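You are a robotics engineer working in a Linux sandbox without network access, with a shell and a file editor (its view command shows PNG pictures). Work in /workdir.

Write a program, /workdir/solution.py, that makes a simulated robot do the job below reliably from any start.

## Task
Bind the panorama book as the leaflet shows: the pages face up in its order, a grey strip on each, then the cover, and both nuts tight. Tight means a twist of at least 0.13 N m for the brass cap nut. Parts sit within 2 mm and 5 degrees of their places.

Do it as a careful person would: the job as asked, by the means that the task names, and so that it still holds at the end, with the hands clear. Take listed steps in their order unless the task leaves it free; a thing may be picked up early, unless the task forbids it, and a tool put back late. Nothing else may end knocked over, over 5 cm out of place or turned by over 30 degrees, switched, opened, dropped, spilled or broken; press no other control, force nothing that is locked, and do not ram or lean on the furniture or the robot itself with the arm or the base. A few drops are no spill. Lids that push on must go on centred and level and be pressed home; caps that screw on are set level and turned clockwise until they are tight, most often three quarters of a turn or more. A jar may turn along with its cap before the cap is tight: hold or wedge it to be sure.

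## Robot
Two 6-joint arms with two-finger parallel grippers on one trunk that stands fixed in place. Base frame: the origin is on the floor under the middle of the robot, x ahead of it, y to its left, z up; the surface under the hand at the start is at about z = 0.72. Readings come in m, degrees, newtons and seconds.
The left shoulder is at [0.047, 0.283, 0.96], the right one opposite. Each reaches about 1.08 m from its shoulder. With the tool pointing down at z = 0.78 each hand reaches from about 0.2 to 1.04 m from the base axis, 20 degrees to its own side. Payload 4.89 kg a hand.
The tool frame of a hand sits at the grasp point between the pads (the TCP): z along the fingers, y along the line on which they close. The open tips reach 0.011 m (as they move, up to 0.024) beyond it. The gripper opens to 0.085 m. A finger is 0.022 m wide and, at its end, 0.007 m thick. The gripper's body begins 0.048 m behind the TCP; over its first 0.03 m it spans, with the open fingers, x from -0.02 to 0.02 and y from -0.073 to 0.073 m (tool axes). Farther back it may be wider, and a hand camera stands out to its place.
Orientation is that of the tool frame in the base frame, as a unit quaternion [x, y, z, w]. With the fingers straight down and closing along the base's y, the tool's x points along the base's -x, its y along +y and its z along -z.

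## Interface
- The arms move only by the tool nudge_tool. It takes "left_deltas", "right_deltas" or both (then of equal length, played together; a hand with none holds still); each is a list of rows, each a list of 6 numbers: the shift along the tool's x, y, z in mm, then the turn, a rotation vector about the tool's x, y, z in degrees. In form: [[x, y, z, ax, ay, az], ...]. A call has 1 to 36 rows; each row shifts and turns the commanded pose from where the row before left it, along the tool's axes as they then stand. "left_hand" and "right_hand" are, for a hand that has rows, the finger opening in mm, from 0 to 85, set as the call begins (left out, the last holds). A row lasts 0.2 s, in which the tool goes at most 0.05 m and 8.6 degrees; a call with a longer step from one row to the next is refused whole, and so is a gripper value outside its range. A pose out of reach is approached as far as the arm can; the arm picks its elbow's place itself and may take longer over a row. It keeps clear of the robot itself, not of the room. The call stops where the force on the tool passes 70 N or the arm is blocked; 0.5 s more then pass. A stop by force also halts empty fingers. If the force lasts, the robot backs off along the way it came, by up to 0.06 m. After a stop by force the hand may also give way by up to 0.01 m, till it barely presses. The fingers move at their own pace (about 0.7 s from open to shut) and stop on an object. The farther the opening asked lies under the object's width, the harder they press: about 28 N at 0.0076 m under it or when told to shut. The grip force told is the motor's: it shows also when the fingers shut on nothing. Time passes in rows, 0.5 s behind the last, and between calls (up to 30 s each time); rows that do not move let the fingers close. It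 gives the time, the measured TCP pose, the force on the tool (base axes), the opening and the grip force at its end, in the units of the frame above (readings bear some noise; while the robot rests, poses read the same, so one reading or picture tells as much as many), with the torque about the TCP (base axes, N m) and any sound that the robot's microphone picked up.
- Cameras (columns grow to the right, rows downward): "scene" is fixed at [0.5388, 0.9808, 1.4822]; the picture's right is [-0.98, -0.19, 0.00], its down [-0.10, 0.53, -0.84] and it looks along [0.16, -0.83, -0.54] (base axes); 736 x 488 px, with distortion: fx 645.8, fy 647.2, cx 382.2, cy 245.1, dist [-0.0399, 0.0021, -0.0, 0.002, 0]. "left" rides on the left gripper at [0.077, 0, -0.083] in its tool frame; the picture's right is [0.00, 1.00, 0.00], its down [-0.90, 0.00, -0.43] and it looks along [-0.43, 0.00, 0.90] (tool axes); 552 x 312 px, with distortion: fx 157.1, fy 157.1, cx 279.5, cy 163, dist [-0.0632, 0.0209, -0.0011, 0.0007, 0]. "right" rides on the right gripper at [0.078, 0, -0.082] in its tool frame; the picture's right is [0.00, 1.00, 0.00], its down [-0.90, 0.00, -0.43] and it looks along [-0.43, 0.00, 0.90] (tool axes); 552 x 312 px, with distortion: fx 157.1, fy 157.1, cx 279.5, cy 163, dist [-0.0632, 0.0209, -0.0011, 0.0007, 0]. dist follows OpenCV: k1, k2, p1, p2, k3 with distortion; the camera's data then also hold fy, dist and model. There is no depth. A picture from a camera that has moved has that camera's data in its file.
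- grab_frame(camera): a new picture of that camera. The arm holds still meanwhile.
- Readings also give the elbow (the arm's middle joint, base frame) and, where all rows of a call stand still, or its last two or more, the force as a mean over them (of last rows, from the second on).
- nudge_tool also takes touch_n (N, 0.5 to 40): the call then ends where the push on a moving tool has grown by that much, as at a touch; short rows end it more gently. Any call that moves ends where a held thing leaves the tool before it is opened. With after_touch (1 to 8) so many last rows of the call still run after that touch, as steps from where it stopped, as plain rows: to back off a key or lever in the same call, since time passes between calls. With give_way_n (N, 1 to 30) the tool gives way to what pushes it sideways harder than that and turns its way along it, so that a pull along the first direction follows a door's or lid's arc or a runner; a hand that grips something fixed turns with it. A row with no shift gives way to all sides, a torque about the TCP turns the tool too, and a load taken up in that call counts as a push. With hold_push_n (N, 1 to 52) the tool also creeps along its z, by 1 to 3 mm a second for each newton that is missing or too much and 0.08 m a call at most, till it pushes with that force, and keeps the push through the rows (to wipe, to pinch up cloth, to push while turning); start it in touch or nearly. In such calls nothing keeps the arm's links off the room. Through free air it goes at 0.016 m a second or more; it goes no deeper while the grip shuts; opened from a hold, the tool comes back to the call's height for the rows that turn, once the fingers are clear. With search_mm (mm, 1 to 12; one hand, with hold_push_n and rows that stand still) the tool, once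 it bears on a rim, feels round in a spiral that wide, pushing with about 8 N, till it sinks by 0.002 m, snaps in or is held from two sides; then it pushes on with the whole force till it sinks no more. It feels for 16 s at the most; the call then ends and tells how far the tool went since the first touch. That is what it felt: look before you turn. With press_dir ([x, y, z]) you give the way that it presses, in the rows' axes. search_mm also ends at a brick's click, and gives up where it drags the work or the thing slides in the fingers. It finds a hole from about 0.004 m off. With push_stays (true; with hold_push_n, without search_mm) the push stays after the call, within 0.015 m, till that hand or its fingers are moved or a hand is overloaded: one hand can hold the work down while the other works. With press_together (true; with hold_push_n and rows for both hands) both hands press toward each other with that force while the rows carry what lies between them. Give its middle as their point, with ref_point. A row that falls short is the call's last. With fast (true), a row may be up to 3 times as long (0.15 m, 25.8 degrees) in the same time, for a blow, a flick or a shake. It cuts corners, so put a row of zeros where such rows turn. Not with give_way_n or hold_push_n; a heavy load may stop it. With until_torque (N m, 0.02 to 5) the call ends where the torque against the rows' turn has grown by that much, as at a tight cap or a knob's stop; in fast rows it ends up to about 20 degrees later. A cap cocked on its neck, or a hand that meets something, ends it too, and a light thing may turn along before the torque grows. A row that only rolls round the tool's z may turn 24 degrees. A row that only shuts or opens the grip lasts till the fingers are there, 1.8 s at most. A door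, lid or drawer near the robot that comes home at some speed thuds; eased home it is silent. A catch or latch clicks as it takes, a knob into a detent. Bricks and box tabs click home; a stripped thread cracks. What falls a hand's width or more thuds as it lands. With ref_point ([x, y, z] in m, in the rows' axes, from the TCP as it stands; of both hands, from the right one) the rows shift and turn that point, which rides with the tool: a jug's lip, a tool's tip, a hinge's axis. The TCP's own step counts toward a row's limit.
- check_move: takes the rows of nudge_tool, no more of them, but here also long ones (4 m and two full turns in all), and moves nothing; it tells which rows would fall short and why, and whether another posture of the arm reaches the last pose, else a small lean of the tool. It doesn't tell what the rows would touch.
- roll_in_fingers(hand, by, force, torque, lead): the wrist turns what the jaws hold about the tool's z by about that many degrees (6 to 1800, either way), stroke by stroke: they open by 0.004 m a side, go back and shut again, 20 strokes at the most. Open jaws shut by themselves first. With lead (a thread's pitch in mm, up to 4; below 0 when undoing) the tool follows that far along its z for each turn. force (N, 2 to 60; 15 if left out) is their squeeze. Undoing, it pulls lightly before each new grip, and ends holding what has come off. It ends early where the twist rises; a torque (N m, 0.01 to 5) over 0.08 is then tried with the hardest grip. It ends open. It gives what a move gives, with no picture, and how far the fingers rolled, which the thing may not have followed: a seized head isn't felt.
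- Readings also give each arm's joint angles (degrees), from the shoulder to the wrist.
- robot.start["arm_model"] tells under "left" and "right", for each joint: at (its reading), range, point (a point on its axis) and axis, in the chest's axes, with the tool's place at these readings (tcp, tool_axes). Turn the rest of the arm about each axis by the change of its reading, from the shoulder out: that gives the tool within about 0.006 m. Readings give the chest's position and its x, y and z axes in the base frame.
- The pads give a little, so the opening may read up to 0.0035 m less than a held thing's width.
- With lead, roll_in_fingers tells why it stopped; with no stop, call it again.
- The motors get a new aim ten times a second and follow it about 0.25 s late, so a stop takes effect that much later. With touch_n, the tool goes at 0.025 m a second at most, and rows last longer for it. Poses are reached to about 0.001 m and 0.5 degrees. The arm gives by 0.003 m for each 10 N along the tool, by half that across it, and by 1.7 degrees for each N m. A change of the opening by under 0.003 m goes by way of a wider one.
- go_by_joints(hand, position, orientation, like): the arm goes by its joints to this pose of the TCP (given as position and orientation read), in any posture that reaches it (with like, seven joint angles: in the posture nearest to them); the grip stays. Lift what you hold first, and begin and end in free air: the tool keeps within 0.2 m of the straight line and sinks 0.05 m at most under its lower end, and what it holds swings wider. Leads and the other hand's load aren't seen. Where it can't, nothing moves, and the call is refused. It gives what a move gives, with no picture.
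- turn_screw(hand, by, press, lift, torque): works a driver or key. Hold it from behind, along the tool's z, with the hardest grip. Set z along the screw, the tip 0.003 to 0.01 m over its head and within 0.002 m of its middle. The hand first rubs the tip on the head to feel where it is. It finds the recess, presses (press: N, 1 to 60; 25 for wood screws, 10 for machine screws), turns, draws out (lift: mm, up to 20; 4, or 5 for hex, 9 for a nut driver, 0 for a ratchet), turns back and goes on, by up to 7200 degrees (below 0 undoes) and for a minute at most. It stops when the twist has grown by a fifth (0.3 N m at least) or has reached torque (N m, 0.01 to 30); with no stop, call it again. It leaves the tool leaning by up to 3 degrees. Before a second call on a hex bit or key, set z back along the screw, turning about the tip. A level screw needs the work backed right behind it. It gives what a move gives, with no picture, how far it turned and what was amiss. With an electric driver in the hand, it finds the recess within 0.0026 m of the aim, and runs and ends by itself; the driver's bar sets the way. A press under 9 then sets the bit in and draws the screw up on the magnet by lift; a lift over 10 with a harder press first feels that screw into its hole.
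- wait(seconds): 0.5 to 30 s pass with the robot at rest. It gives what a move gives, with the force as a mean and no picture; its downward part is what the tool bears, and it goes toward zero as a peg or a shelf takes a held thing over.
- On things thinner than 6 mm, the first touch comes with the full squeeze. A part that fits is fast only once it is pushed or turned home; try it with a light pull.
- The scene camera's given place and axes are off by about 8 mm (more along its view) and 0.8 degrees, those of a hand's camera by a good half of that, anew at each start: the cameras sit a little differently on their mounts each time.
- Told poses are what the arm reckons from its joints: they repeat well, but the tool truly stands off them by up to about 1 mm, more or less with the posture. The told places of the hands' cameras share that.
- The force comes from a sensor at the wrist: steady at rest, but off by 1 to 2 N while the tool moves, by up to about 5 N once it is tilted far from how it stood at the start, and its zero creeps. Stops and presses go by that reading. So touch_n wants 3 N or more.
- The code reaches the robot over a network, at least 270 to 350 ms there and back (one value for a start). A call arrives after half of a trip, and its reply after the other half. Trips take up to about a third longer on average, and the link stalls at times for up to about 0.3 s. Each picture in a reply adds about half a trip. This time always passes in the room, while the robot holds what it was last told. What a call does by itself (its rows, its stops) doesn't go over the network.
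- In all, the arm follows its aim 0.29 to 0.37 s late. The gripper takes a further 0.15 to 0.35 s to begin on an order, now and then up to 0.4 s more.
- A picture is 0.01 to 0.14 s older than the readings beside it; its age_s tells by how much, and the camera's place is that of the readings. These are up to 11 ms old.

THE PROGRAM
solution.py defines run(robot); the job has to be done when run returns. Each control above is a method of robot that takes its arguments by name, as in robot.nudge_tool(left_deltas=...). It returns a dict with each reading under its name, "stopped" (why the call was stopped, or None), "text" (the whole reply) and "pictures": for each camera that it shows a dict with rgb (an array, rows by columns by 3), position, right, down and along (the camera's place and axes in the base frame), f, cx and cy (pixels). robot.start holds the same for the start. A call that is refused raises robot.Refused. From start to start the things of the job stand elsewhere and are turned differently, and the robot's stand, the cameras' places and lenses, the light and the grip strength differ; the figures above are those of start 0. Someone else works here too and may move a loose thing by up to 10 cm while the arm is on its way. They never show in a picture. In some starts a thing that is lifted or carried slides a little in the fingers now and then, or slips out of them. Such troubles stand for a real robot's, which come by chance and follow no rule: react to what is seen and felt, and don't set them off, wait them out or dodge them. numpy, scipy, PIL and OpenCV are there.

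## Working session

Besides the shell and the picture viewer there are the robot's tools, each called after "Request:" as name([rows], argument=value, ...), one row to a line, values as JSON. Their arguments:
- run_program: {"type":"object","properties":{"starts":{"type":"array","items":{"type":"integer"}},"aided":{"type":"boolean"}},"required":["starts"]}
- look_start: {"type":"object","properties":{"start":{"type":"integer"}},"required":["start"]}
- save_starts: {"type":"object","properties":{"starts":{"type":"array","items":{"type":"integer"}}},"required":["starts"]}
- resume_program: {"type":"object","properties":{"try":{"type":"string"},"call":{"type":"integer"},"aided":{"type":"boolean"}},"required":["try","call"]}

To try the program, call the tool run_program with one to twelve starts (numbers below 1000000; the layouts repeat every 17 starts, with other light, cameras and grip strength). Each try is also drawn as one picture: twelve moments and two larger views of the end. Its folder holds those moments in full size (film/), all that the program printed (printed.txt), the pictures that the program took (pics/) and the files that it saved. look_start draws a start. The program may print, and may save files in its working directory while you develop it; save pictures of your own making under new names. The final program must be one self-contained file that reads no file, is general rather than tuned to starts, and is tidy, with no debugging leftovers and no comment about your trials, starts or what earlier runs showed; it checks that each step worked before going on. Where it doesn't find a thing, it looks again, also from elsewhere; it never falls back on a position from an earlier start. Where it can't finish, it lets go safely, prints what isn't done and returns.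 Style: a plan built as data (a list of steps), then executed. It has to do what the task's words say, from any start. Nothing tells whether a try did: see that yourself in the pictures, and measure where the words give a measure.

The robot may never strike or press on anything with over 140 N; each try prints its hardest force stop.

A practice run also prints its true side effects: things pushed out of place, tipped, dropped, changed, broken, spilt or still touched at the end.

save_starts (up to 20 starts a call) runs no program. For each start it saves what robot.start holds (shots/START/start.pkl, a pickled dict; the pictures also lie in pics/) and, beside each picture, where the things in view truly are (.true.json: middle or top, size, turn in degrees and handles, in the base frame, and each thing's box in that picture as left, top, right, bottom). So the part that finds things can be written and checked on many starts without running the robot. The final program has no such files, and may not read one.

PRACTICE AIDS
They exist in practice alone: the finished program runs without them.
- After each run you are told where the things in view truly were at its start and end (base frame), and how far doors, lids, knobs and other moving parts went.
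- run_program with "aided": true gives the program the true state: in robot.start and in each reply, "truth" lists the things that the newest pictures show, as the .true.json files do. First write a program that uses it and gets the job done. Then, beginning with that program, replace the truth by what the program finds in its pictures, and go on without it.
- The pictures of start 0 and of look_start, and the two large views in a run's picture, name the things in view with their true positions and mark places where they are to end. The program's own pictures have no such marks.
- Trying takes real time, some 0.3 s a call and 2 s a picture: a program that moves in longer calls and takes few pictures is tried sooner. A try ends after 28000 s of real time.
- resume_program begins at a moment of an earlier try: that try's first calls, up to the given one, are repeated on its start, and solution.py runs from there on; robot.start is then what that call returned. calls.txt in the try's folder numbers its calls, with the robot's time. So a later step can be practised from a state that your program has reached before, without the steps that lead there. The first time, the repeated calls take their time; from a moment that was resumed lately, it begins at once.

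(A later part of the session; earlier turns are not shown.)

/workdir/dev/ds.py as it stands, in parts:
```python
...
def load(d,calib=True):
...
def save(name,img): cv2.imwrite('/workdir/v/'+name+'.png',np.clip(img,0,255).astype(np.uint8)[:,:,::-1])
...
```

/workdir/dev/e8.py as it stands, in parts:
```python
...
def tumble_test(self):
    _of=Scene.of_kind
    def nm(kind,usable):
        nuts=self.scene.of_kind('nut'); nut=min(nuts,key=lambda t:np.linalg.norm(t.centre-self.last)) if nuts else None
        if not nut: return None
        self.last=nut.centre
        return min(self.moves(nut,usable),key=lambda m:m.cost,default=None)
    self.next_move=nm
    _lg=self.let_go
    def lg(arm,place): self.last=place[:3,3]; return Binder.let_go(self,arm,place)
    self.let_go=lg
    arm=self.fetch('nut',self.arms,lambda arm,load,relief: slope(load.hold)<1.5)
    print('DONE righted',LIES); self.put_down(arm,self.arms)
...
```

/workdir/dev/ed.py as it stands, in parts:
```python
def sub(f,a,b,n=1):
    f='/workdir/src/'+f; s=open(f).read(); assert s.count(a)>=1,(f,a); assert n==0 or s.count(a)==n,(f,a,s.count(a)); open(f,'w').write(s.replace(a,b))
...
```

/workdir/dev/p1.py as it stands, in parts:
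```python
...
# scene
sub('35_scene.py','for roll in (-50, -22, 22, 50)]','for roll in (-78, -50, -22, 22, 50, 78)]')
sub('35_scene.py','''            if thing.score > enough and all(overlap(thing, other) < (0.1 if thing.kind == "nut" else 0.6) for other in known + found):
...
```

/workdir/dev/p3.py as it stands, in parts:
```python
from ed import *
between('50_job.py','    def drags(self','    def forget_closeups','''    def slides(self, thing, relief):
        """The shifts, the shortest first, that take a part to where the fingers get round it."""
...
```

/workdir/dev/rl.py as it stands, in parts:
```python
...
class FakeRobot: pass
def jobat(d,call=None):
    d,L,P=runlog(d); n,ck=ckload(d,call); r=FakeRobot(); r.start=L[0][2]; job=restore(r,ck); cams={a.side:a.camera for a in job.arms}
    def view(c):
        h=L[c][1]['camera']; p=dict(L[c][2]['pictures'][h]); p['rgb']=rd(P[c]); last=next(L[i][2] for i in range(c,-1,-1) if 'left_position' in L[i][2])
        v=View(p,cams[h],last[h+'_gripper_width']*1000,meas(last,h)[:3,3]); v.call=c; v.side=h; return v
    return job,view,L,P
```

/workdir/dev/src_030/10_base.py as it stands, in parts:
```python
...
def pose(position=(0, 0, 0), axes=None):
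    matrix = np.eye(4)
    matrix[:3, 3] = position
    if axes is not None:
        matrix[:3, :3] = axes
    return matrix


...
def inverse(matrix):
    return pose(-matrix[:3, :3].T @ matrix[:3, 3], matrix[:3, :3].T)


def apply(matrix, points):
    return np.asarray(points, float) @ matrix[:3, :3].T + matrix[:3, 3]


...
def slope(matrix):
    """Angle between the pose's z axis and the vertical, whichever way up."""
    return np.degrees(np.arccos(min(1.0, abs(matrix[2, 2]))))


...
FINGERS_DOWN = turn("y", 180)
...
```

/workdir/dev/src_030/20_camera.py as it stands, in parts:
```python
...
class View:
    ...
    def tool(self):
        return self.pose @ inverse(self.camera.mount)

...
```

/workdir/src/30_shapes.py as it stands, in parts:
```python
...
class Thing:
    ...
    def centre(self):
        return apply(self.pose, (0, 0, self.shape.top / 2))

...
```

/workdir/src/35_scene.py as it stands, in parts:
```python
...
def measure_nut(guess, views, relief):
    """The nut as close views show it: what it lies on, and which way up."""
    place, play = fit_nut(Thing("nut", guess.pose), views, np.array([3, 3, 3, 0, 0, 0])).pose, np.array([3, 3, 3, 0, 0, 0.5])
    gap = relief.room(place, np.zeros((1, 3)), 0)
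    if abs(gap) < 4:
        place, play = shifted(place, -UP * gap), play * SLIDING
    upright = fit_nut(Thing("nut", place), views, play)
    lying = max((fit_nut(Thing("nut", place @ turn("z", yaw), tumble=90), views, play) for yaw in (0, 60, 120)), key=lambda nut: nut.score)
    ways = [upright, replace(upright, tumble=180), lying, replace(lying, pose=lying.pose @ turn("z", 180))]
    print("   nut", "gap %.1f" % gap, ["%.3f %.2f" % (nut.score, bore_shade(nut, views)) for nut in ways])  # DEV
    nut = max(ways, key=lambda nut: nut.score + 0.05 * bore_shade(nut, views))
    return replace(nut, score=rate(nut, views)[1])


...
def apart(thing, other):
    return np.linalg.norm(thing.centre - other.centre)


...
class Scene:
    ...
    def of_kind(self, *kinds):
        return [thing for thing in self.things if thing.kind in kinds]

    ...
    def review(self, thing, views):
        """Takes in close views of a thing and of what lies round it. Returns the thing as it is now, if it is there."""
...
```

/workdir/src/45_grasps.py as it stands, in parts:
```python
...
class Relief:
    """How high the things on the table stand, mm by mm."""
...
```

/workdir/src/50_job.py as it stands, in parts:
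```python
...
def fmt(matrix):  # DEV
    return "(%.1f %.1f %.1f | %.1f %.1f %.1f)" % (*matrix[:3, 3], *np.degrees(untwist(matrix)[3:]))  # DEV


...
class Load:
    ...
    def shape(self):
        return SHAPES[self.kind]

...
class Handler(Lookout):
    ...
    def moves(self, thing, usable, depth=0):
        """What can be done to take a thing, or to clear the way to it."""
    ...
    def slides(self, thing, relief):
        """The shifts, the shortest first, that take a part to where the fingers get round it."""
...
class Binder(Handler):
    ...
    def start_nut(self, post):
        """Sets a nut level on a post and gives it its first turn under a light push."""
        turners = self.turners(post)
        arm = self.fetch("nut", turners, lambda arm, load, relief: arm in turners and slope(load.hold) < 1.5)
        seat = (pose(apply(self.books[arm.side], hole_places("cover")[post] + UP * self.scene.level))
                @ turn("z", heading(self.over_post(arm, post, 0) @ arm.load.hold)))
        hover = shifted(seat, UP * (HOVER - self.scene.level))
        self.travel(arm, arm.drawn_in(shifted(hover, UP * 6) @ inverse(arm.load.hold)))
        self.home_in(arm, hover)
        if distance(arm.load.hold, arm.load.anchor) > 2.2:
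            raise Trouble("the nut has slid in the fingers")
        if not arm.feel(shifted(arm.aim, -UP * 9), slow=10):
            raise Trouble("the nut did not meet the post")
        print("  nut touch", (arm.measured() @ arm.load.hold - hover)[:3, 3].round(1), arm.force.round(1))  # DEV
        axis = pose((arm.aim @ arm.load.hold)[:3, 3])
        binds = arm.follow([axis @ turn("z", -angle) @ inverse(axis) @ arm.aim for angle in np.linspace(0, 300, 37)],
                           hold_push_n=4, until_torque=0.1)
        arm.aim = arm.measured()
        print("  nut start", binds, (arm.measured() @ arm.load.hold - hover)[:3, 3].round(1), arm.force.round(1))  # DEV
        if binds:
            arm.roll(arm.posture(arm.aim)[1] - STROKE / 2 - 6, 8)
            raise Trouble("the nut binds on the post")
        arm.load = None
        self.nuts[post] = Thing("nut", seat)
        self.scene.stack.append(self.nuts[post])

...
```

```bash
cd /workdir/dev; cat > p4.py <<'EOF'
from ed import *
sub('50_job.py','arm in turners and slope(load.hold) < 1.5)','arm in turners and not load.askew and slope(load.hold) < 1.5)')
sub('35_scene.py','if abs(gap) < 4:','if -3 < gap < 6:')
EOF
python3 p4.py; sed -i 's/relief: slope(load.hold)<1.5/relief: not load.askew and slope(load.hold)<1.5/' e8.py
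./lg.sh 030_start57 | tail -32; python3 rl.py full 030_start57 $(grep inspect ../runs/030_start57/out.txt | grep strip | tail -3 | sed -E 's/^\[([0-9]+)\].*/\1/' | tr '\n' ' ')
```

```text
[0] == step survey
[34] survey [('cov', 624, -263, 1), ('pur', 660, 29, 0), ('blu', 809, -331, 0), ('yel', 734, -281, 0), ('
[84] survey [('cov', 624, -263, 1), ('pur', 660, 29, 0), ('blu', 809, -331, 0), ('yel', 734, -281, 0), ('
[88] pick red left (866 280 730 ) 0 cost 1 w 38/48 True (-0 -10 22 )
[114] pick strip right (705 -146 736 ) 0 cost 0 w 16/26 False (0 -0 22 )
[143] pick yellow right (734 -281 736 ) 0 cost 0 w 56/66 False (0 -0 18 )
[171] pick strip left (866 112 723 ) 0 cost 0 w 16/26 True (-3 -0 25 )
[204] pick green left (692 271 731 ) 0 cost 0 w 56/66 True (-2 1 19 )
[240] pick strip left (659 144 734 ) 0 cost 0 w 16/26 True (1 0 26 )
[270] pick blue right (809 -331 736 ) 0 cost 0 w 56/66 True (12 0 19 )
[334] survey [('pur', 660, 29, 0), ('cov', 624, -263, 1), ('str', 621, -99, 0), ('str', 781, -57, 0), ('n
[339] drag strip right True (621 -99 720 ) [-22.  21.   0.] (-0 4 27 )
[350] pick strip right (611 -88 720 ) 0 cost 6 w 16/18 True (-0 -0 24 )
[361] TROUBLE the fingers missed the strip part
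[370] drag strip right True (612 -88 720 ) [-28.  16.   0.] (20 0 27 )
[381] pick strip right (593 -77 720 ) 0 cost 0 w 16/26 True (-0 0 24 )
[413] pick purple left (658 29 735 ) 0 cost 0 w 56/66 False (-15 0 18 )
[445] pick strip right (780 -55 727 ) 0 cost 8 w 4/14 True (30 26 1 )
[454] TROUBLE the fingers missed the strip part
[492] survey [('cov', 624, -263, 1), ('str', 793, -55, 0), ('nut', 900, 1, 0), ('nut', 931, 54, 1), ('sho
[492] TROUBLE found no strip part that can be taken
[526] survey [('cov', 624, -263, 1), ('str', 793, -55, 0), ('nut', 900, 1, 0), ('nut', 931, 54, 1), ('sho
[526] TROUBLE found no strip part that can be taken
[560] survey [('cov', 624, -263, 1), ('str', 793, -55, 0), ('nut', 900, 1, 0), ('nut', 931, 54, 1), ('sho
[560] TROUBLE found no strip part that can be taken
[594] survey [('cov', 624, -263, 1), ('str', 792, -55, 0), ('nut', 900, 1, 0), ('nut', 931, 54, 1), ('sho
[599] TROUBLE found no strip part that can be taken
[633] survey [('cov', 624, -263, 1), ('str', 793, -55, 0), ('nut', 900, 1, 0), ('nut', 931, 54, 1), ('sho
[633] TROUBLE found no strip part that can be taken
[634] Stopped: found no strip part that can be taken. Not done: thread strip; thread cover; screw 0; scre
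```

View /workdir/v/a.png

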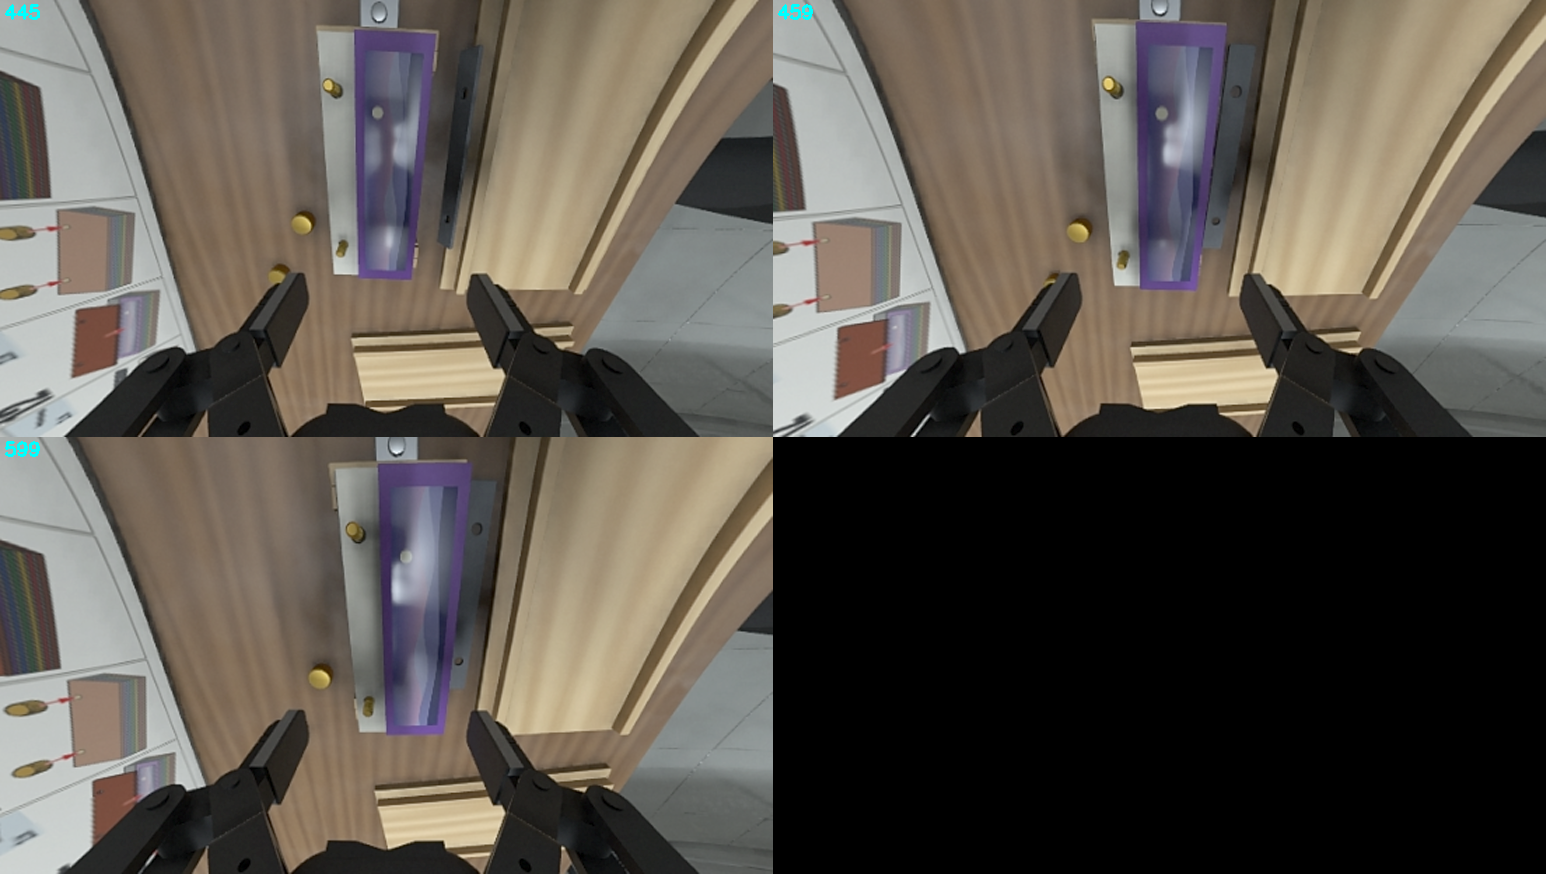

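```bash
cd /workdir/dev; cat > t41.py <<'EOF'
from rl import *
run,call=sys.argv[1].split(':'); job,view,L,P=jobat(run,int(call))
cs=[i for i in P if i<=int(call)][-2:]; V=[view(i) for i in cs]
x=np.array(eval(sys.argv[2])); t=min(job.scene.of_kind('strip'),key=lambda t:np.linalg.norm(t.centre[:2]-x))
job.scene.things=[o for o in job.scene.things if o.kind!='strip' or o is t]
t=job.scene.review(t,V); print(fmt(t.pose),t.score,[(o.kind,fmt(o.pose)) for o in job.scene.everything if apart(o,t)<150 and o not in job.scene.stack])
relief=job.relief(t); t0=time.time(); S=list(job.slides(t,relief)); print('slides',[s.round().tolist()[:2] for s in S][:12])
for m in sorted(job.moves(t,job.way_in),key=lambda m:m.cost): print(m.arm.side,'%.1f'%m.cost,'grasp w%.0f/%.0f'%(m.grasp.width,m.grasp.opening) if m.grasp else ('rub' if m.rubs else 'shove',m.shift.round()),fmt(inverse(t.pose)@m.tool@pose((0,0,24))@FINGERS_DOWN))
print('%.1fs'%(time.time()-t0))
if len(sys.argv)>3:
    H=relief.maps[0]; c=(t.centre[:2]-Relief.ORIGIN).astype(int); H=H[c[0]-170:c[0]+170,c[1]-220:c[1]+220]; im=cv2.applyColorMap(np.clip((H-720)*5,0,255).astype(np.uint8),cv2.COLORMAP_VIRIDIS)[:,:,::-1].copy()
    q=apply(t.pose,t.shape.corners)[:,:2]-Relief.ORIGIN-(c-(170,220)); cv2.polylines(im,[cv2.convexHull(q[:,::-1].astype(np.int32))],True,(255,255,255)); save('a',cv2.resize(im[::-1,::-1],None,fx=2,fy=2,interpolation=0))
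EOF
python3 t41.py 030_start57:599 '(793,-55)' 1; grep inspect ../runs/030_start54/out.txt | tail -14 | cut -c1-120
```

```text
(792.8 -55.0 720.0 | 0.0 0.0 88.3) 0.8830828008437974 [('nut', '(900.5 0.5 720.0 | 0.0 0.0 0.0)'), ('short rest', '(704.7 -51.8 720.0 | 0.0 0.0 0.6)'), ('strip', '(792.8 -55.0 720.0 | 0.0 0.0 88.3)'), ('book', '(840.5 -49.3 740.7 | -0.0 -0.0 -90.0)')]
slides []
0.8s
[233] inspect l strip [741.  87. 739.] -> []
[237] inspect l strip [700. 123. 730.] -> [([699.7, 123.2, 729.7], 8, 0.93)]
[267] inspect r blue [917. -84. 723.] -> [([916.6, -84.4, 722.8], 0, 0.95)]
[294] inspect r strip [ 627. -165.  729.] -> [([626.9, -165.3, 729.2], 9, 0.9)]
[328] inspect l purple [745. 274. 737.] -> [([745.1, 274.2, 737.0], 6, 0.95)]
[353] inspect l strip [666.   6. 728.] -> [([666.2, 5.6, 727.9], 2, 0.88)]
[367] inspect l strip [666.   6. 728.] -> [([665.7, 5.8, 728.4], 3, 0.87)]
[381] inspect l strip [666.   6. 728.] -> [([665.6, 5.7, 727.9], 2, 0.88)]
[395] inspect l strip [666.   6. 728.] -> [([665.6, 5.7, 727.8], 1, 0.87)]
[411] inspect l strip [665.   5. 728.] -> [([664.7, 5.4, 728.0], 1, 0.87)]
[422] inspect l strip [686.   4. 728.] -> [([668.5, 4.3, 728.0], 0, 0.88)]
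[435] inspect l strip [690.   3. 728.] -> [([669.9, 3.8, 727.8], 2, 0.88)]
[446] inspect l strip [680. -14. 728.] -> [([670.0, 1.0, 727.4], 0, 0.88)]
[464] inspect l strip [670.   1. 728.] -> [([670.1, 1.0, 727.8], 1, 0.89)]
```

View /workdir/v/a.png

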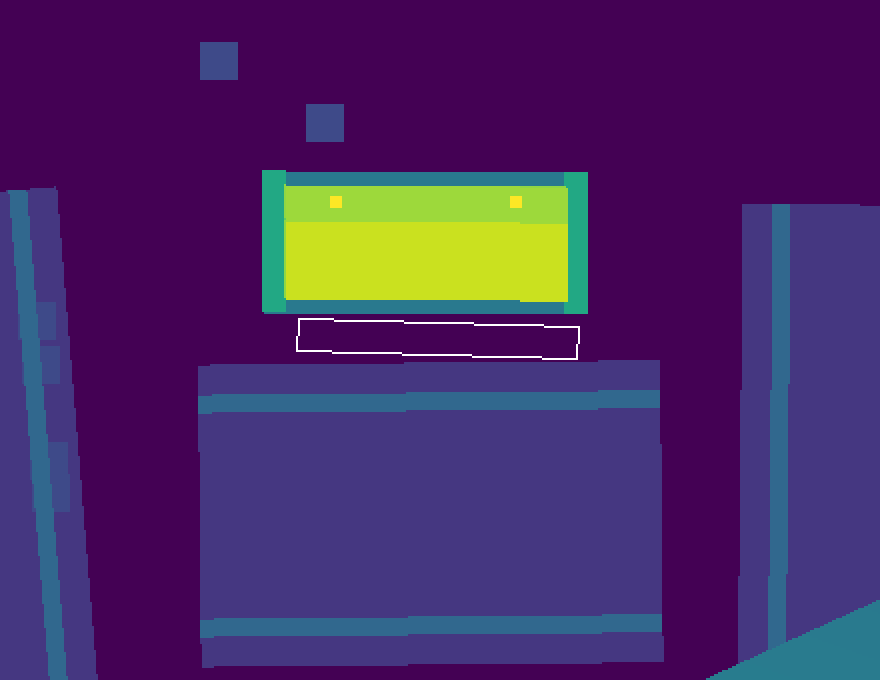

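```bash
cd /workdir/dev; grep -A7 -h "pick strip.* w [345]/" ../runs/0{27,28,29,30}*/out.txt | cut -c1-170; python3 rl.py truth 030_start57 445 459 | cut -c1-300;  grep -E "drag|touch True|touch False" ../runs/0{27,30}*/out.txt | sed 's/.*runs\///; s/\/out.txt//' | cut -c1-175
```

```text
[219] pick strip right (797.5 -158.2 733.7 | -35.4 -35.2 85.0) 0.80 cost 4.6 w 4/18 True (-0.0 -28.8 1.8 | 90.0 -0.0 -0.0)
[221]   last look (-0.6 -0.4 -0.0 | 0.0 0.0 -0.1) 1.00 0.79
[222]     home [[-0.4, 0.5, 6.7]]
[224]     home [[-0.0, 0.6, -0.1]]
[226]     home [[-0.3, -0.7, 0.0]]
[228]     home [[-0.2, 0.6, -0.0]]
[229]   touch (-1.2 -1.2 3.1 | -0.0 -0.3 -0.1) growth -0.1
[230]   press (-1.3 -1.2 4.9 | -0.0 -0.3 -0.1) [-0.3  0.5  0.9]
--
[455] pick strip right (790.5 -158.6 742.4 | 51.0 53.8 76.3) 0.35 cost 3.0 w 4/18 False (0.0 24.1 1.8 | -90.0 -0.0 0.0)
[457]   last look (-0.1 -4.1 0.0 | -0.0 -0.0 2.0) 1.00 0.07
[457] TROUBLE the strip part has moved
[458]   moves [('str', -158, 'r', 'g', 11.1), ('str', -158, 'l', 'g', 12.3), ('str', -74, 'r', 'd', 12.4), ('str', -74, 'l', 'd', 13.0)]
[462]    wedged? red 0.52 -0.17 0.00 [975. -78. 743.] False
[462]    wedged? red 0.26 -0.08 0.00 [ 790. -158.  743.] False
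[462]    wedged? yellow 0.55 -0.15 0.00 [954. -78. 749.] False
[462]    wedged? green 0.55 0.78 0.00 [966. -80. 754.] False
--
[462] pick strip right (790.5 -159.1 742.8 | 49.2 51.8 77.3) 0.32 cost 4.0 w 4/18 True (-10.0 26.9 1.8 | -90.0 -0.0 0.0)
[464]   last look (1.2 -3.0 -0.0 | 0.0 0.0 1.5) 1.00 -0.02
[464] TROUBLE the strip part has moved
[465]   moves [('str', -159, 'r', 'g', 12.4), ('str', -74, 'r', 'd', 12.4), ('str', -74, 'l', 'd', 13.0), ('str', -198, 'r', 'g', 13.3)]
[469]    wedged? red 0.52 -0.24 0.00 [975. -78. 743.] False
[469]    wedged? red 0.25 -0.08 0.00 [ 790. -158.  743.] False
[469]    wedged? yellow 0.54 -0.08 0.00 [953. -78. 749.] False
[469]    wedged? green 0.54 0.84 0.00 [966. -80. 754.] False
--
[469] pick strip right (790.4 -159.1 743.2 | 48.7 51.0 77.9) 0.34 cost 3.8 w 4/18 True (-10.0 26.1 1.8 | -90.0 -0.0 0.0)
[471]   last look (1.4 -4.2 0.0 | 0.0 0.0 1.4) 1.00 -0.02
[471] TROUBLE the strip part has moved
[472]   moves [('str', -159, 'r', 'g', 12.0), ('str', -74, 'r', 'd', 12.4), ('str', -74, 'l', 'd', 13.0), ('str', -195, 'r', 'g', 13.3)]
[476]    wedged? red 0.53 -0.19 0.00 [975. -78. 743.] False
[476]    wedged? red 0.26 -0.08 0.00 [ 790. -158.  743.] False
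[476]    wedged? yellow 0.55 -0.09 0.00 [953. -78. 749.] False
[476]    wedged? green 0.55 0.84 0.00 [966. -80. 754.] False
--
[476] pick strip right (790.3 -159.2 743.2 | 49.0 51.3 77.7) 0.33 cost 3.0 w 4/18 False (-0.0 24.1 1.8 | -90.0 -0.0 0.0)
[478]   last look (0.6 -3.5 0.0 | 0.0 0.0 1.4) 1.00 -0.00
[478] TROUBLE the strip part has moved
[479]   moves [('str', -159, 'r', 'g', 11.3), ('str', -74, 'r', 'd', 12.4), ('str', -159, 'l', 'g', 12.5), ('str', -74, 'l', 'd', 13.0)]
[483]    wedged? red 0.53 -0.20 0.00 [975. -78. 743.] False
[483]    wedged? red 0.25 -0.11 0.00 [ 790. -158.  743.] False
[483]    wedged? yellow 0.56 -0.07 0.00 [953. -78. 749.] False
[483]    wedged? green 0.56 0.81 0.00 [966. -80. 754.] False
--
[483] pick strip right (799.2 -158.7 736.3 | -57.0 -57.0 76.4) 0.40 cost 3.0 w 4/18 True (-0.0 -24.2 1.8 | 90.0 -0.0 -0.0)
[485]   last look (0.1 -1.7 0.0 | -0.0 0.0 0.1) 1.00 0.17
[485] TROUBLE the strip part has moved
[486]   moves [('str', -158, 'r', 'g', 10.7), ('str', -158, 'l', 'g', 11.9), ('str', -74, 'r', 'd', 12.4), ('str', -74, 'l', 'd', 13.0)]
[490]    wedged? red 0.53 0.89 0.00 [975. -78. 743.] False
[490]    wedged? red 0.27 -0.07 0.00 [ 790. -158.  743.] False
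[490]    wedged? yellow 0.55 0.89 0.00 [970. -79. 749.] False
[490]    wedged? green 0.55 0.76 0.00 [966. -80. 754.] False
--
[490] pick strip right (798.9 -187.6 737.8 | -58.2 -57.9 75.9) 0.43 cost 3.0 w 4/18 False (-0.0 -24.1 1.8 | 90.0 -0.0 -0.0)
[492]   last look (0.6 -2.8 0.0 | 0.0 0.0 0.5) 1.00 -0.03
[492] TROUBLE the strip part has moved
[493]   moves [('str', -187, 'r', 'g', 10.5), ('str', -74, 'r', 'd', 12.4), ('str', -74, 'l', 'd', 13.0)]
[497]    wedged? red 0.43 0.74 0.00 [975. -82. 743.] False
[497]    wedged? red 0.27 -0.10 0.00 [ 790. -158.  743.] False
[497]    wedged? yellow 0.42 0.82 0.00 [970. -83. 749.] False
[497]    wedged? green 0.42 0.66 0.00 [966. -85. 754.] False
--
[690] pick strip right (799.2 -159.4 738.4 | -55.5 -57.0 76.4) 0.42 cost 3.0 w 4/18 False (-0.0 -24.1 1.8 | 90.0 -0.0 -0.0)
[692]   last look (0.7 -2.0 -0.0 | 0.0 -0.0 -1.4) 1.00 0.04
[692] TROUBLE the strip part has moved
[693]   moves [('str', -159, 'r', 'g', 10.5), ('str', -159, 'l', 'g', 12.4)]
[697]    wedged? red 0.27 -0.09 0.00 [ 790. -158.  743.] False
[697] inspect r strip [ 798. -159.  739.] -> []
[697]   moves []
[730] survey [('cov', 716, -435, 1.2), ('nut', 865, -72, 0.9), ('nut', 937, -270, 0.6), ('nut', 851, 441, 0.4), ('sho', 747, -199, 0.9), ('res', 806, 35, 0.7), ('res', 80
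--
[803] pick strip right (798.9 -158.6 737.4 | -58.4 -58.3 75.6) 0.51 cost 3.0 w 4/18 False (-0.0 -24.1 1.8 | 90.0 -0.0 -0.0)
[805]   last look (0.0 -2.4 0.0 | 0.0 -0.0 0.4) 1.00 0.23
[805] TROUBLE the strip part has moved
[806]   moves [('str', -158, 'r', 'g', 9.8), ('str', -158, 'l', 'g', 11.0)]
[810]    wedged? red 0.28 -0.06 0.00 [ 790. -197.  743.] False
[810] inspect r strip [ 797. -159.  738.] -> [([798.0, -160.3, 731.5], 52, 0.3)]
[810]   moves []
[843] survey [('cov', 716, -435, 1.2), ('nut', 865, -72, 0.9), ('nut', 937, -270, 0.6), ('sho', 747, -199, 0.9), ('res', 806, 35, 0.7), ('res', 805, -435, 0.5), ('res', 9
--
[916] pick strip right (799.1 -186.6 737.2 | -59.5 -59.1 75.4) 0.44 cost 3.0 w 4/18 False (-0.0 -24.1 1.8 | 90.0 -0.0 -0.0)
[918]   last look (3.2 -0.5 0.0 | -0.0 -0.0 1.2) 1.00 0.11
[918] TROUBLE the strip part has moved
[919]   moves [('str', -186, 'r', 'g', 10.3)]
[923]    wedged? red 0.28 -0.10 0.00 [ 790. -158.  743.] False
[923] inspect r strip [ 797. -187.  738.] -> [([792.3, -158.9, 743.0], 69, 0.35)]
[923]   moves [('str', -158, 'r', 'g', 10.1), ('str', -158, 'l', 'g', 12.3), ('str', -158, 'l', 'd', 13.9)]
[923] pick strip right (790.7 -158.9 742.4 | 51.7 54.4 75.9) 0.35 cost 3.0 w 4/18 False (-0.0 24.1 1.8 | -90.0 -0.0 0.0)
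[925]   last look (0.6 -4.9 -0.0 | -0.0 0.0 2.1) 1.00 0.16
[925] TROUBLE the strip part has moved
[926]   moves [('str', -158, 'r', 'g', 11.1), ('str', -158, 'l', 'g', 12.3), ('str', -158, 'r', 'd', 13.5), ('str', -158, 'l', 'd', 13.9)]
[930]    wedged? red 0.27 -0.08 0.00 [ 790. -158.  743.] False
[930] inspect r strip [ 792. -159.  743.] -> [([792.1, -159.2, 743.8], 65, 0.33)]
[930]   moves [('str', -159, 'r', 'g', 11.3), ('str', -159, 'r', 'd', 12.6), ('str', -203, 'r', 'g', 12.7), ('str', -159, 'l', 'g', 13.9)]
[930] pick strip right (790.5 -159.2 743.1 | 48.9 51.1 77.8) 0.33 cost 4.1 w 4/18 True (-10.0 27.1 1.8 | -90.0 -0.0 0.0)
[932]   last look (1.2 -3.8 0.0 | -0.0 -0.0 1.6) 1.00 -0.04
[932] TROUBLE the strip part has moved
[934] Stopped: the strip part has moved. Not done: thread strip; thread cover; screw 0; screw 1; tighten 1; tighten 0; tighten 1; withdraw
--
[427] pick strip right (780.6 -54.9 726.8 | 46.1 46.4 81.6) 0.57 cost 6.0 w 4/11 True (-0.0 25.5 1.8 | -90.0 -0.0 0.0)
[429]   last look (-0.2 0.1 0.0 | -0.0 0.0 -0.0) 0.92 0.30
[430]     home [[0.3, -0.3, 7.7]]
[432]     home [[0.6, -0.2, -0.2]]
[434]     home [[-0.7, 0.4, -0.2]]
[436]     home [[0.1, 0.1, 0.0]]
[437]   touch (0.7 0.5 -3.4 | -0.2 -0.0 -0.1) growth -0.1
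[438]   press (0.7 0.6 -3.4 | -0.1 -0.1 -0.1) [ 2.7 -0.1  3.6]
--
[443] pick strip right (780.5 -54.9 726.5 | 44.7 44.7 82.3) 0.59 cost 6.5 w 4/11 True (20.0 25.8 1.8 | -90.0 -0.0 0.0)
[445]   last look (-0.2 -1.0 -0.0 | 0.0 -0.0 -0.0) 0.85 0.29
[445] TROUBLE the strip part has moved
[446]   moves [('str', -54, 'r', 'd', 14.0), ('str', -54, 'r', 'g', 14.7), ('str', -54, 'l', 'g', 14.8)]
[450]    wedged? blue 0.13 -0.16 0.00 [796. -80. 760.] False
[450]    wedged? purple 0.13 -0.21 0.00 [804. -85. 765.] False
[450] inspect r strip [782. -55. 727.] -> [([782.2, -54.7, 728.1], 58, 0.55)]
[450]   moves [('str', -54, 'r', 'g', 13.8), ('str', -54, 'l', 'g', 14.9)]
[450] pick strip right (780.7 -54.7 727.2 | 45.2 45.8 81.8) 0.55 cost 6.2 w 4/11 True (-20.0 25.0 1.8 | -90.0 -0.0 0.0)
[452]   last look (-0.2 -0.1 -0.0 | -0.0 0.0 -0.1) 0.97 0.46
[453]     home [[0.2, 0.4, 7.2]]
[455]     home [[0.3, -0.0, -0.1]]
[456]   touch (0.8 0.7 -3.6 | 0.0 -0.1 -0.3) growth -0.1
[457]   press (0.8 0.6 -3.6 | 0.0 -0.1 -0.3) [ 0.1 -1.5  4.9]
[457] TROUBLE the fingers came down on something
[458]   moves [('str', -54, 'r', 'd', 14.0), ('str', -54, 'r', 'g', 16.8), ('str', -54, 'l', 'g', 16.9)]
--
[462] pick strip right (780.9 -55.0 726.7 | 43.4 43.8 82.6) 0.61 cost 6.5 w 4/11 True (20.0 25.8 1.7 | -90.0 -0.0 0.0)
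[464]   last look (-0.2 -0.3 -0.0 | -0.0 0.0 -0.0) 0.85 0.29
[464] TROUBLE the strip part has moved
[465]   moves [('str', -54, 'r', 'd', 14.0), ('str', -54, 'r', 'g', 16.5), ('str', -54, 'l', 'g', 16.6)]
[469]    wedged? blue 0.15 -0.15 0.00 [796. -80. 760.] False
[469]    wedged? purple 0.15 -0.18 0.00 [804. -84. 765.] False
[469] inspect r strip [782. -55. 728.] -> [([782.2, -54.9, 727.8], 56, 0.59)]
[469]   moves [('str', -54, 'r', 'g', 15.6), ('str', -54, 'l', 'g', 16.7)]
[469] pick strip right (780.8 -54.9 726.8 | 43.5 43.8 82.6) 0.59 cost 6.4 w 4/11 True (20.0 25.6 1.8 | -90.0 -0.0 0.0)
[471]   last look (-0.1 -0.0 0.0 | -0.0 -0.0 -0.1) 0.85 0.26
[471] TROUBLE the strip part has moved
[472]   moves [('str', -54, 'r', 'd', 14.0), ('str', -54, 'r', 'g', 16.6), ('str', -54, 'l', 'g', 16.7)]
[476] inspect r strip [782. -55. 728.] -> [([782.1, -55.1, 727.1], 55, 0.59)]
[476]   moves [('str', -55, 'r', 'g', 15.9), ('str', -55, 'l', 'g', 17.0)]
[476] pick strip right (780.6 -55.1 726.1 | 43.1 42.9 82.9) 0.59 cost 6.6 w 4/11 True (20.0 26.3 1.7 | -90.0 -0.0 0.0)
[478]   last look (0.2 -0.5 0.0 | -0.0 -0.0 0.1) 0.85 0.27
[478] TROUBLE the strip part has moved
[479]   moves [('str', -55, 'r', 'd', 14.0), ('str', -55, 'r', 'g', 16.9), ('str', -55, 'l', 'g', 17.0)]
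[483]    wedged? blue 0.16 -0.17 0.00 [796. -87. 760.] False
[483]    wedged? purple 0.16 -0.19 0.00 [804. -81. 765.] False
[483] inspect r strip [782. -55. 727.] -> [([782.3, -54.7, 727.6], 56, 0.6)]
[483]   moves [('str', -54, 'r', 'g', 15.7), ('str', -54, 'l', 'g', 16.8)]
[483] pick strip right (780.8 -54.8 726.7 | 43.7 44.1 82.5) 0.60 cost 6.5 w 4/11 True (20.0 25.8 1.7 | -90.0 -0.0 0.0)
[485]   last look (-0.1 -0.2 0.0 | 0.0 0.0 0.0) 0.85 0.33
[486]     home [[-0.1, 0.1, 7.4]]
[488]     home [[-0.2, -0.2, 0.1]]
[489]   touch (0.7 0.5 -3.8 | -0.4 0.1 0.0) growth -0.1
[490]   press (0.6 0.3 -3.8 | -0.4 0.1 0.0) [-0.6 -1.9  6.2]
[490] TROUBLE the fingers came down on something
[491]   moves [('str', -54, 'r', 'd', 14.0), ('str', -54, 'r', 'g', 19.8), ('str', -54, 'l', 'g', 19.9)]
--
[495] pick strip right (781.4 -54.8 726.4 | 39.0 39.1 84.1) 0.68 cost 7.9 w 4/11 True (40.0 26.5 1.8 | -90.0 -0.0 0.0)
[497]   last look (-0.2 -0.4 0.0 | -0.0 0.0 0.2) 0.90 0.46
[498]     home [[0.1, 0.4, 5.7]]
[500]     home [[0.3, 0.6, 0.4]]
[502]     home [[-0.7, 0.3, -0.2]]
[504]     home [[0.7, -0.4, 0.5]]
[506]     home [[-0.3, -0.6, 0.0]]
[507]   touch (1.2 1.1 -3.8 | -0.3 0.1 0.3) growth -0.1
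--
[513] pick strip right (781.5 -54.9 725.8 | 37.8 37.7 84.6) 0.69 cost 8.2 w 4/11 True (-40.0 27.5 1.7 | -90.0 -0.0 0.0)
[515]   last look (0.5 -0.8 0.0 | -0.0 0.0 0.1) 0.78 0.55
[516]     home [[-0.1, -0.1, 6.3]]
[518]     home [[-0.1, -0.1, 0.1]]
[519]   touch (1.2 1.1 -4.2 | -0.1 0.0 -0.2) growth -0.1
[520]   press (1.2 0.9 -4.2 | -0.1 0.0 -0.2) [ 0.5 -1.3  4.4]
[520] TROUBLE the fingers came down on something
[521]   moves [('str', -54, 'r', 'd', 14.0), ('str', -54, 'r', 'g', 26.4), ('str', -54, 'l', 'g', 26.5)]
--
[525] pick strip right (781.8 -54.8 726.2 | 37.1 37.3 84.8) 0.71 cost 6.5 w 4/11 True (0.0 27.0 1.7 | -90.0 -0.0 0.0)
[527]   last look (-0.2 -0.6 0.0 | 0.0 -0.0 -0.0) 0.80 0.47
[528]     home [[0.2, 0.6, 6.0]]
[530]     home [[0.2, 0.6, 0.1]]
[532]     home [[0.2, -0.1, -0.1]]
[533]   touch (1.2 1.0 -4.0 | -0.0 0.1 0.2) growth -0.1
[534]   press (1.2 0.9 -4.0 | -0.0 0.1 0.2) [ 0.8 -0.7  4.8]
[534] TROUBLE the fingers came down on something
--
[423] pick strip right (797.4 -158.5 733.7 | -35.5 -35.3 85.0) 0.79 cost 10.9 w 4/18 True (0.0 -28.5 1.7 | 90.0 -0.0 -0.0)
[425]   last look (0.0 0.0 0.0 | 0.0 0.0 0.0) 1.00 0.74
[426]     home [[-0.4, -0.5, 7.4]]
[428]     home [[-0.0, 0.5, -0.8]]
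[429]   touch (-1.2 -1.0 -0.0 | 0.0 -0.5 -0.3) growth -0.1
[430]   press (-1.2 -1.1 -0.1 | 0.1 -0.4 -0.3) [0.  0.3 2.4] short -0.0
[431]   grip 0.0 18.5 (-1.2 -1.1 0.5 | 0.1 -0.4 -0.3) [-0.4 -0.5  4. ]
[432] TROUBLE the fingers missed the strip part
--
[445] pick strip right (780.5 -55.0 727.2 | 46.2 46.7 81.5) 0.56 cost 8.3 w 4/14 True (30.0 26.1 1.8 | -90.0 -0.0 0.0)
[447]   last look (0.0 0.0 0.0 | 0.0 0.0 0.0) 1.00 0.26
[448]     home [[-0.1, 0.4, 7.8]]
[450]     home [[-0.0, 0.5, -0.7]]
[451]   touch (0.4 0.6 -2.6 | 0.1 0.0 0.1) growth -0.2
[452]   press (0.4 0.4 -2.5 | -0.1 0.0 0.1) [ 0.1 -0.4  4.5] short 2.3
[453]   grip 0.0 24.0 (0.5 0.6 1.1 | 0.1 0.0 0.1) [-0.3 -0.9  3.8]
[454] TROUBLE the fingers missed the strip part
445 [('red', 840, -50, 744, -90, 0), ('strip', 860, -50, 755, 90, 0), ('yello', 839, -50, 749, -90, 0), ('strip', 860, -50, 750, 90, 0), ('green', 840, -51, 755, -90, 0), ('strip', 860, -50, 761, -90, 0), ('blue', 840, -51, 760, -90, 0), ('strip', 781, -56, 728, 91, 59), ('purpl', 840, -50, 766, -91
459 [('red', 840, -50, 744, -90, 0), ('strip', 860, -50, 755, 90, 0), ('yello', 839, -50, 749, -90, 0), ('strip', 860, -50, 750, 90, 0), ('green', 840, -51, 755, -90, 0), ('strip', 860, -50, 761, -90, 0), ('blue', 840, -51, 760, -90, 0), ('strip', 792, -56, 722, 88, 0), ('purpl', 840, -50, 766, -91,
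027_start39:[237] drag strip right (661.0 -220.9 720.0 | 0.0 0.0 90.0) [-17.  10.   0.] (0.0 0.0 27.5 | 0.0 -0.0 0.0)
027_start39:[242]   touch True (-0.1 -0.6 -0.1 | 0.2 0.0 -0.4)
027_start39:[243]   dragged (-10.3 16.5 0.2 | 0.2 0.0 -0.4) [ 2.6 -1.1  6.6] None
027_start39:[362] drag strip right (1006.2 -68.6 720.0 | 0.0 0.0 80.5) [-57. -41.   0.] (10.0 8.4 29.9 | -20.7 -12.2 0.0)
027_start39:[369]   touch True (0.1 0.3 1.1 | -0.0 0.0 0.0)
027_start39:[370]   dragged (47.0 45.5 -23.5 | 0.4 -0.4 -0.2) [2.3 3.2 6.6] None
027_start39:[430] drag strip right (997.8 -75.6 720.0 | 0.0 0.0 80.8) [-49.   8.   0.] (-18.2 8.8 29.6 | -14.0 -7.7 0.0)
027_start39:[437]   touch True (-0.7 -0.8 1.3 | 0.0 0.0 0.1)
027_start39:[438]   dragged (0.4 47.1 -7.6 | 0.4 0.0 0.2) [2.8 0.8 6.2] None
027_start39:[543] drag strip right (992.1 -74.8 720.0 | 0.0 0.0 80.7) [-49.   8.   0.] (-3.3 10.7 29.6 | -13.9 -7.9 0.0)
027_start39:[549]   touch True (-1.5 -0.3 1.8 | -0.0 0.1 -0.1)
027_start39:[550]   dragged (-1.4 47.3 -7.2 | 0.3 0.1 -0.2) [2.3 0.8 5.8] None
027_start39:[559] drag strip right (993.6 -75.0 720.0 | 0.0 0.0 80.9) [-49.   8.   0.] (-18.2 5.8 29.6 | -14.0 -7.7 0.0)
027_start39:[564]   touch True (-1.1 -1.4 1.5 | 0.0 -0.1 0.1)
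027_start39:[565]   dragged (0.0 46.9 -7.5 | 0.2 -0.1 0.0) [1.3 0.6 4.3] None
027_start44:[56] drag red left (939.7 87.0 720.0 | 0.0 0.0 77.8) [-20.   4.   0.] (0.5 3.3 30.8 | -7.9 1.2 0.0)
027_start44:[61]   touch True (-0.1 -0.2 0.8 | -0.1 -0.1 0.1)
027_start44:[62]   dragged (0.3 19.4 -1.4 | 0.2 -0.2 0.1) [ 1.7 -1.2  5.8] None
027_start44:[72] drag red right (929.3 90.3 720.0 | 0.0 0.0 77.5) [-18.   9.   0.] (-34.4 4.9 31.6 | -12.0 -10.6 -0.0)
027_start44:[77]   touch True (1.0 0.6 0.6 | -0.2 0.0 -0.1)
027_start44:[78]   dragged (-4.5 18.1 -1.3 | 0.4 0.0 -0.1) [ 2.2 -2.   4.7] None
027_start45:[274] drag strip right (677.2 -173.3 720.0 | 0.0 0.0 174.3) [ -2. -20.   0.] (0.0 3.0 27.5 | 0.0 -0.0 0.0)
027_start45:[279]   touch True (-0.6 0.4 0.1 | 0.1 -0.1 0.1)
027_start45:[280]   dragged (-0.2 19.5 0.3 | 0.3 -0.1 0.2) [0.9 0.9 4.7] None
027_start45:[340] drag strip left (961.9 43.3 720.0 | 0.0 0.0 91.2) [-35.  -1.   0.] (2.7 6.0 29.6 | -14.6 6.5 -0.0)
027_start45:[345]   touch True (0.6 -0.1 1.2 | 0.2 -0.2 0.3)
027_start45:[346]   dragged (0.8 33.1 -4.1 | 0.4 0.0 -0.1) [ 4.1 -0.2  6. ] None
027_start50:[196] drag strip left (951.7 54.7 720.0 | 0.0 0.0 62.4) [-34.   8.   0.] (-0.6 1.6 29.6 | -15.9 -1.5 0.0)
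027_start50:[201]   touch True (0.4 1.3 1.5 | -0.1 -0.1 0.0)
027_start50:[202]   dragged (7.8 32.4 -6.9 | 0.6 0.2 -0.2) [1.8 0.8 7.3] None
027_start57:[300] drag strip right (621.4 -98.9 720.0 | 0.0 0.0 91.0) [-20.  -0.   0.] (0.0 3.0 27.5 | 0.0 -0.0 0.0)
027_start57:[305]   touch True (0.6 0.7 -0.1 | -0.1 0.2 0.0)
027_start57:[306]   dragged (0.7 19.5 0.2 | 0.2 0.1 0.0) [2.9 0.  6.5] None
030_start39:[215] drag strip right True (662.7 -221.2 720.0 | 0.0 0.0 88.8) [-21.  22.   0.] (0.0 4.0 27.5 | -0.0 -0.0 -0.0)
030_start39:[220]   touch True (-0.7 -1.4 0.0 | -0.2 -0.1 -0.1)
030_start39:[221]   dragged (-21.9 21.3 0.8 | -0.1 0.1 0.0) [-0.6 -2.9  6.2] None
030_start39:[302] drag strip right True (1006.4 -68.3 720.0 | 0.0 0.0 80.5) [ -51. -111.    0.] (-4.9 12.5 30.8 | -25.7 7.0 88.6)
030_start39:[307]   touch True (-1.1 -1.1 3.5 | -0.2 -0.1 0.0)
030_start39:[309]   dragged (-26.6 110.3 -30.1 | 0.1 0.1 -0.1) [0.6 5.  6.7] None
030_start39:[356] drag strip right False (1006.5 -70.2 720.0 | 0.0 0.0 80.6) [-68.  31.   0.] (-6.3 -7.0 26.6 | -24.6 43.1 173.0)
030_start39:[361]   touch False (0.2 0.0 1.8 | -0.1 0.1 0.2)
030_start39:[362]   dragged (22.8 -64.3 -26.8 | -0.1 0.1 0.2) [-0.2  1.5  0.8] None
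030_start39:[437] drag strip right True (793.2 -158.7 730.1 | -20.0 -20.4 88.1) [-25. -14.   0.] (-1.0 -4.1 27.6 | 18.2 -2.4 -0.5)
030_start39:[442]   touch True (-0.6 -1.6 0.9 | -0.1 -0.4 -0.1)
030_start39:[443]   dragged (13.8 23.0 0.2 | 0.3 -0.5 -0.2) [4.1 3.7 6.5] None
030_start39:[448] drag strip right True (793.3 -158.8 729.0 | -18.8 -18.8 88.6) [-25.  14.   0.] (-21.1 -3.4 27.8 | 16.5 -2.6 -0.6)
030_start39:[453]   touch True (-1.4 -1.5 -0.1 | 0.0 0.2 0.2)
030_start39:[454]   dragged (-14.8 22.7 0.6 | 0.2 0.1 0.1) [ 4.  -1.9  5.8] None
030_start39:[459] drag strip right True (793.3 -158.9 729.0 | -19.6 -19.7 88.5) [-25. -14.   0.] (18.9 -3.8 27.7 | 17.5 -2.6 -0.6)
030_start39:[464]   touch True (-1.5 -1.1 -0.3 | -0.1 0.1 -0.2)
030_start39:[465]   dragged (12.4 22.7 -0.8 | 0.2 -0.0 -0.3) [3.  2.9 4.3] None
030_start39:[470] drag strip right True (788.6 -161.2 729.4 | -19.4 -19.4 88.7) [-32.  -0.   0.] (-40.0 -10.0 25.3 | 24.7 -0.1 -0.0)
030_start39:[475]   touch True (-0.4 -0.6 1.0 | -0.2 0.3 0.3)
030_start39:[476]   dragged (-1.0 30.9 4.5 | 0.1 0.2 0.5) [ 3.2 -0.8  4.5] None
030_start39:[481] drag strip right True (788.4 -161.4 727.7 | -8.9 -8.9 89.9) [-28.  16.   0.] (40.0 -4.7 27.0 | 11.4 -0.0 -0.0)
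030_start39:[486]   touch True (-0.6 -0.3 -0.4 | 0.0 -0.2 0.0)
030_start39:[487]   dragged (-15.0 24.5 3.1 | 0.4 -0.1 0.0) [ 4.3 -2.8  5.9] None
030_start39:[530] drag strip right False (786.2 -159.4 730.5 | -20.7 -21.3 88.5) [   1. -150.    0.] (84.1 -10.8 21.4 | 26.7 0.3 0.1)
030_start39:[535]   touch False (-1.2 -1.3 2.3 | -0.1 0.1 -0.3)
030_start39:[537]   dragged (147.0 -1.2 2.1 | -0.1 0.1 -0.3) [-1.9  1.6  1.3] None
030_start54:[411] drag strip left True (664.7 5.4 726.3 | 0.2 0.9 86.4) [32. -2.  0.] (-20.2 4.3 27.5 | -0.7 -0.5 0.0)
030_start54:[416]   touch True (0.0 0.2 -0.3 | -0.2 0.0 -0.0)
030_start54:[417]   dragged (0.4 -30.8 3.4 | -0.5 0.0 -0.0) [-6.7  0.4  8.3] None
030_start54:[422] drag strip left True (668.5 4.3 726.2 | -0.1 0.3 86.5) [32. -2.  0.] (-40.1 4.1 27.5 | -0.1 -0.3 0.0)
030_start54:[429]   touch True (-0.8 1.2 -0.5 | -0.1 -0.1 -0.4)
030_start54:[430]   dragged (0.1 -30.3 3.1 | -0.4 -0.1 -0.4) [-6.4  0.2  7.9] None
030_start54:[435] drag strip left True (669.8 3.8 726.1 | 1.3 1.5 86.8) [ 14. -29.   0.] (-20.1 -3.3 27.5 | -1.8 -0.2 0.0)
030_start54:[440]   touch True (-0.6 -0.3 -0.8 | 0.2 -0.0 -0.2)
030_start54:[441]   dragged (25.4 -15.5 2.8 | -0.2 -0.1 -0.3) [-4.1  5.7  8.3] None
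030_start57:[339] drag strip right True (621.5 -99.0 720.0 | 0.0 0.0 91.0) [-22.  21.   0.] (-0.0 4.0 27.5 | -0.0 -0.0 -0.0)
030_start57:[344]   touch True (0.8 1.3 0.0 | -0.1 0.1 0.1)
030_start57:[345]   dragged (-20.2 23.0 1.9 | -0.2 -0.2 0.0) [ 0.3 -1.1  0. ] None
030_start57:[370] drag strip right True (612.4 -88.6 720.0 | 0.0 0.0 90.7) [-28.  16.   0.] (20.0 0.0 27.5 | 0.0 -0.0 0.0)
030_start57:[375]   touch True (0.4 0.9 -0.1 | 0.1 -0.1 0.1)
030_start57:[376]   dragged (-14.9 27.0 0.2 | -0.0 0.2 0.1) [ 3.5 -1.8  6.1] None
```

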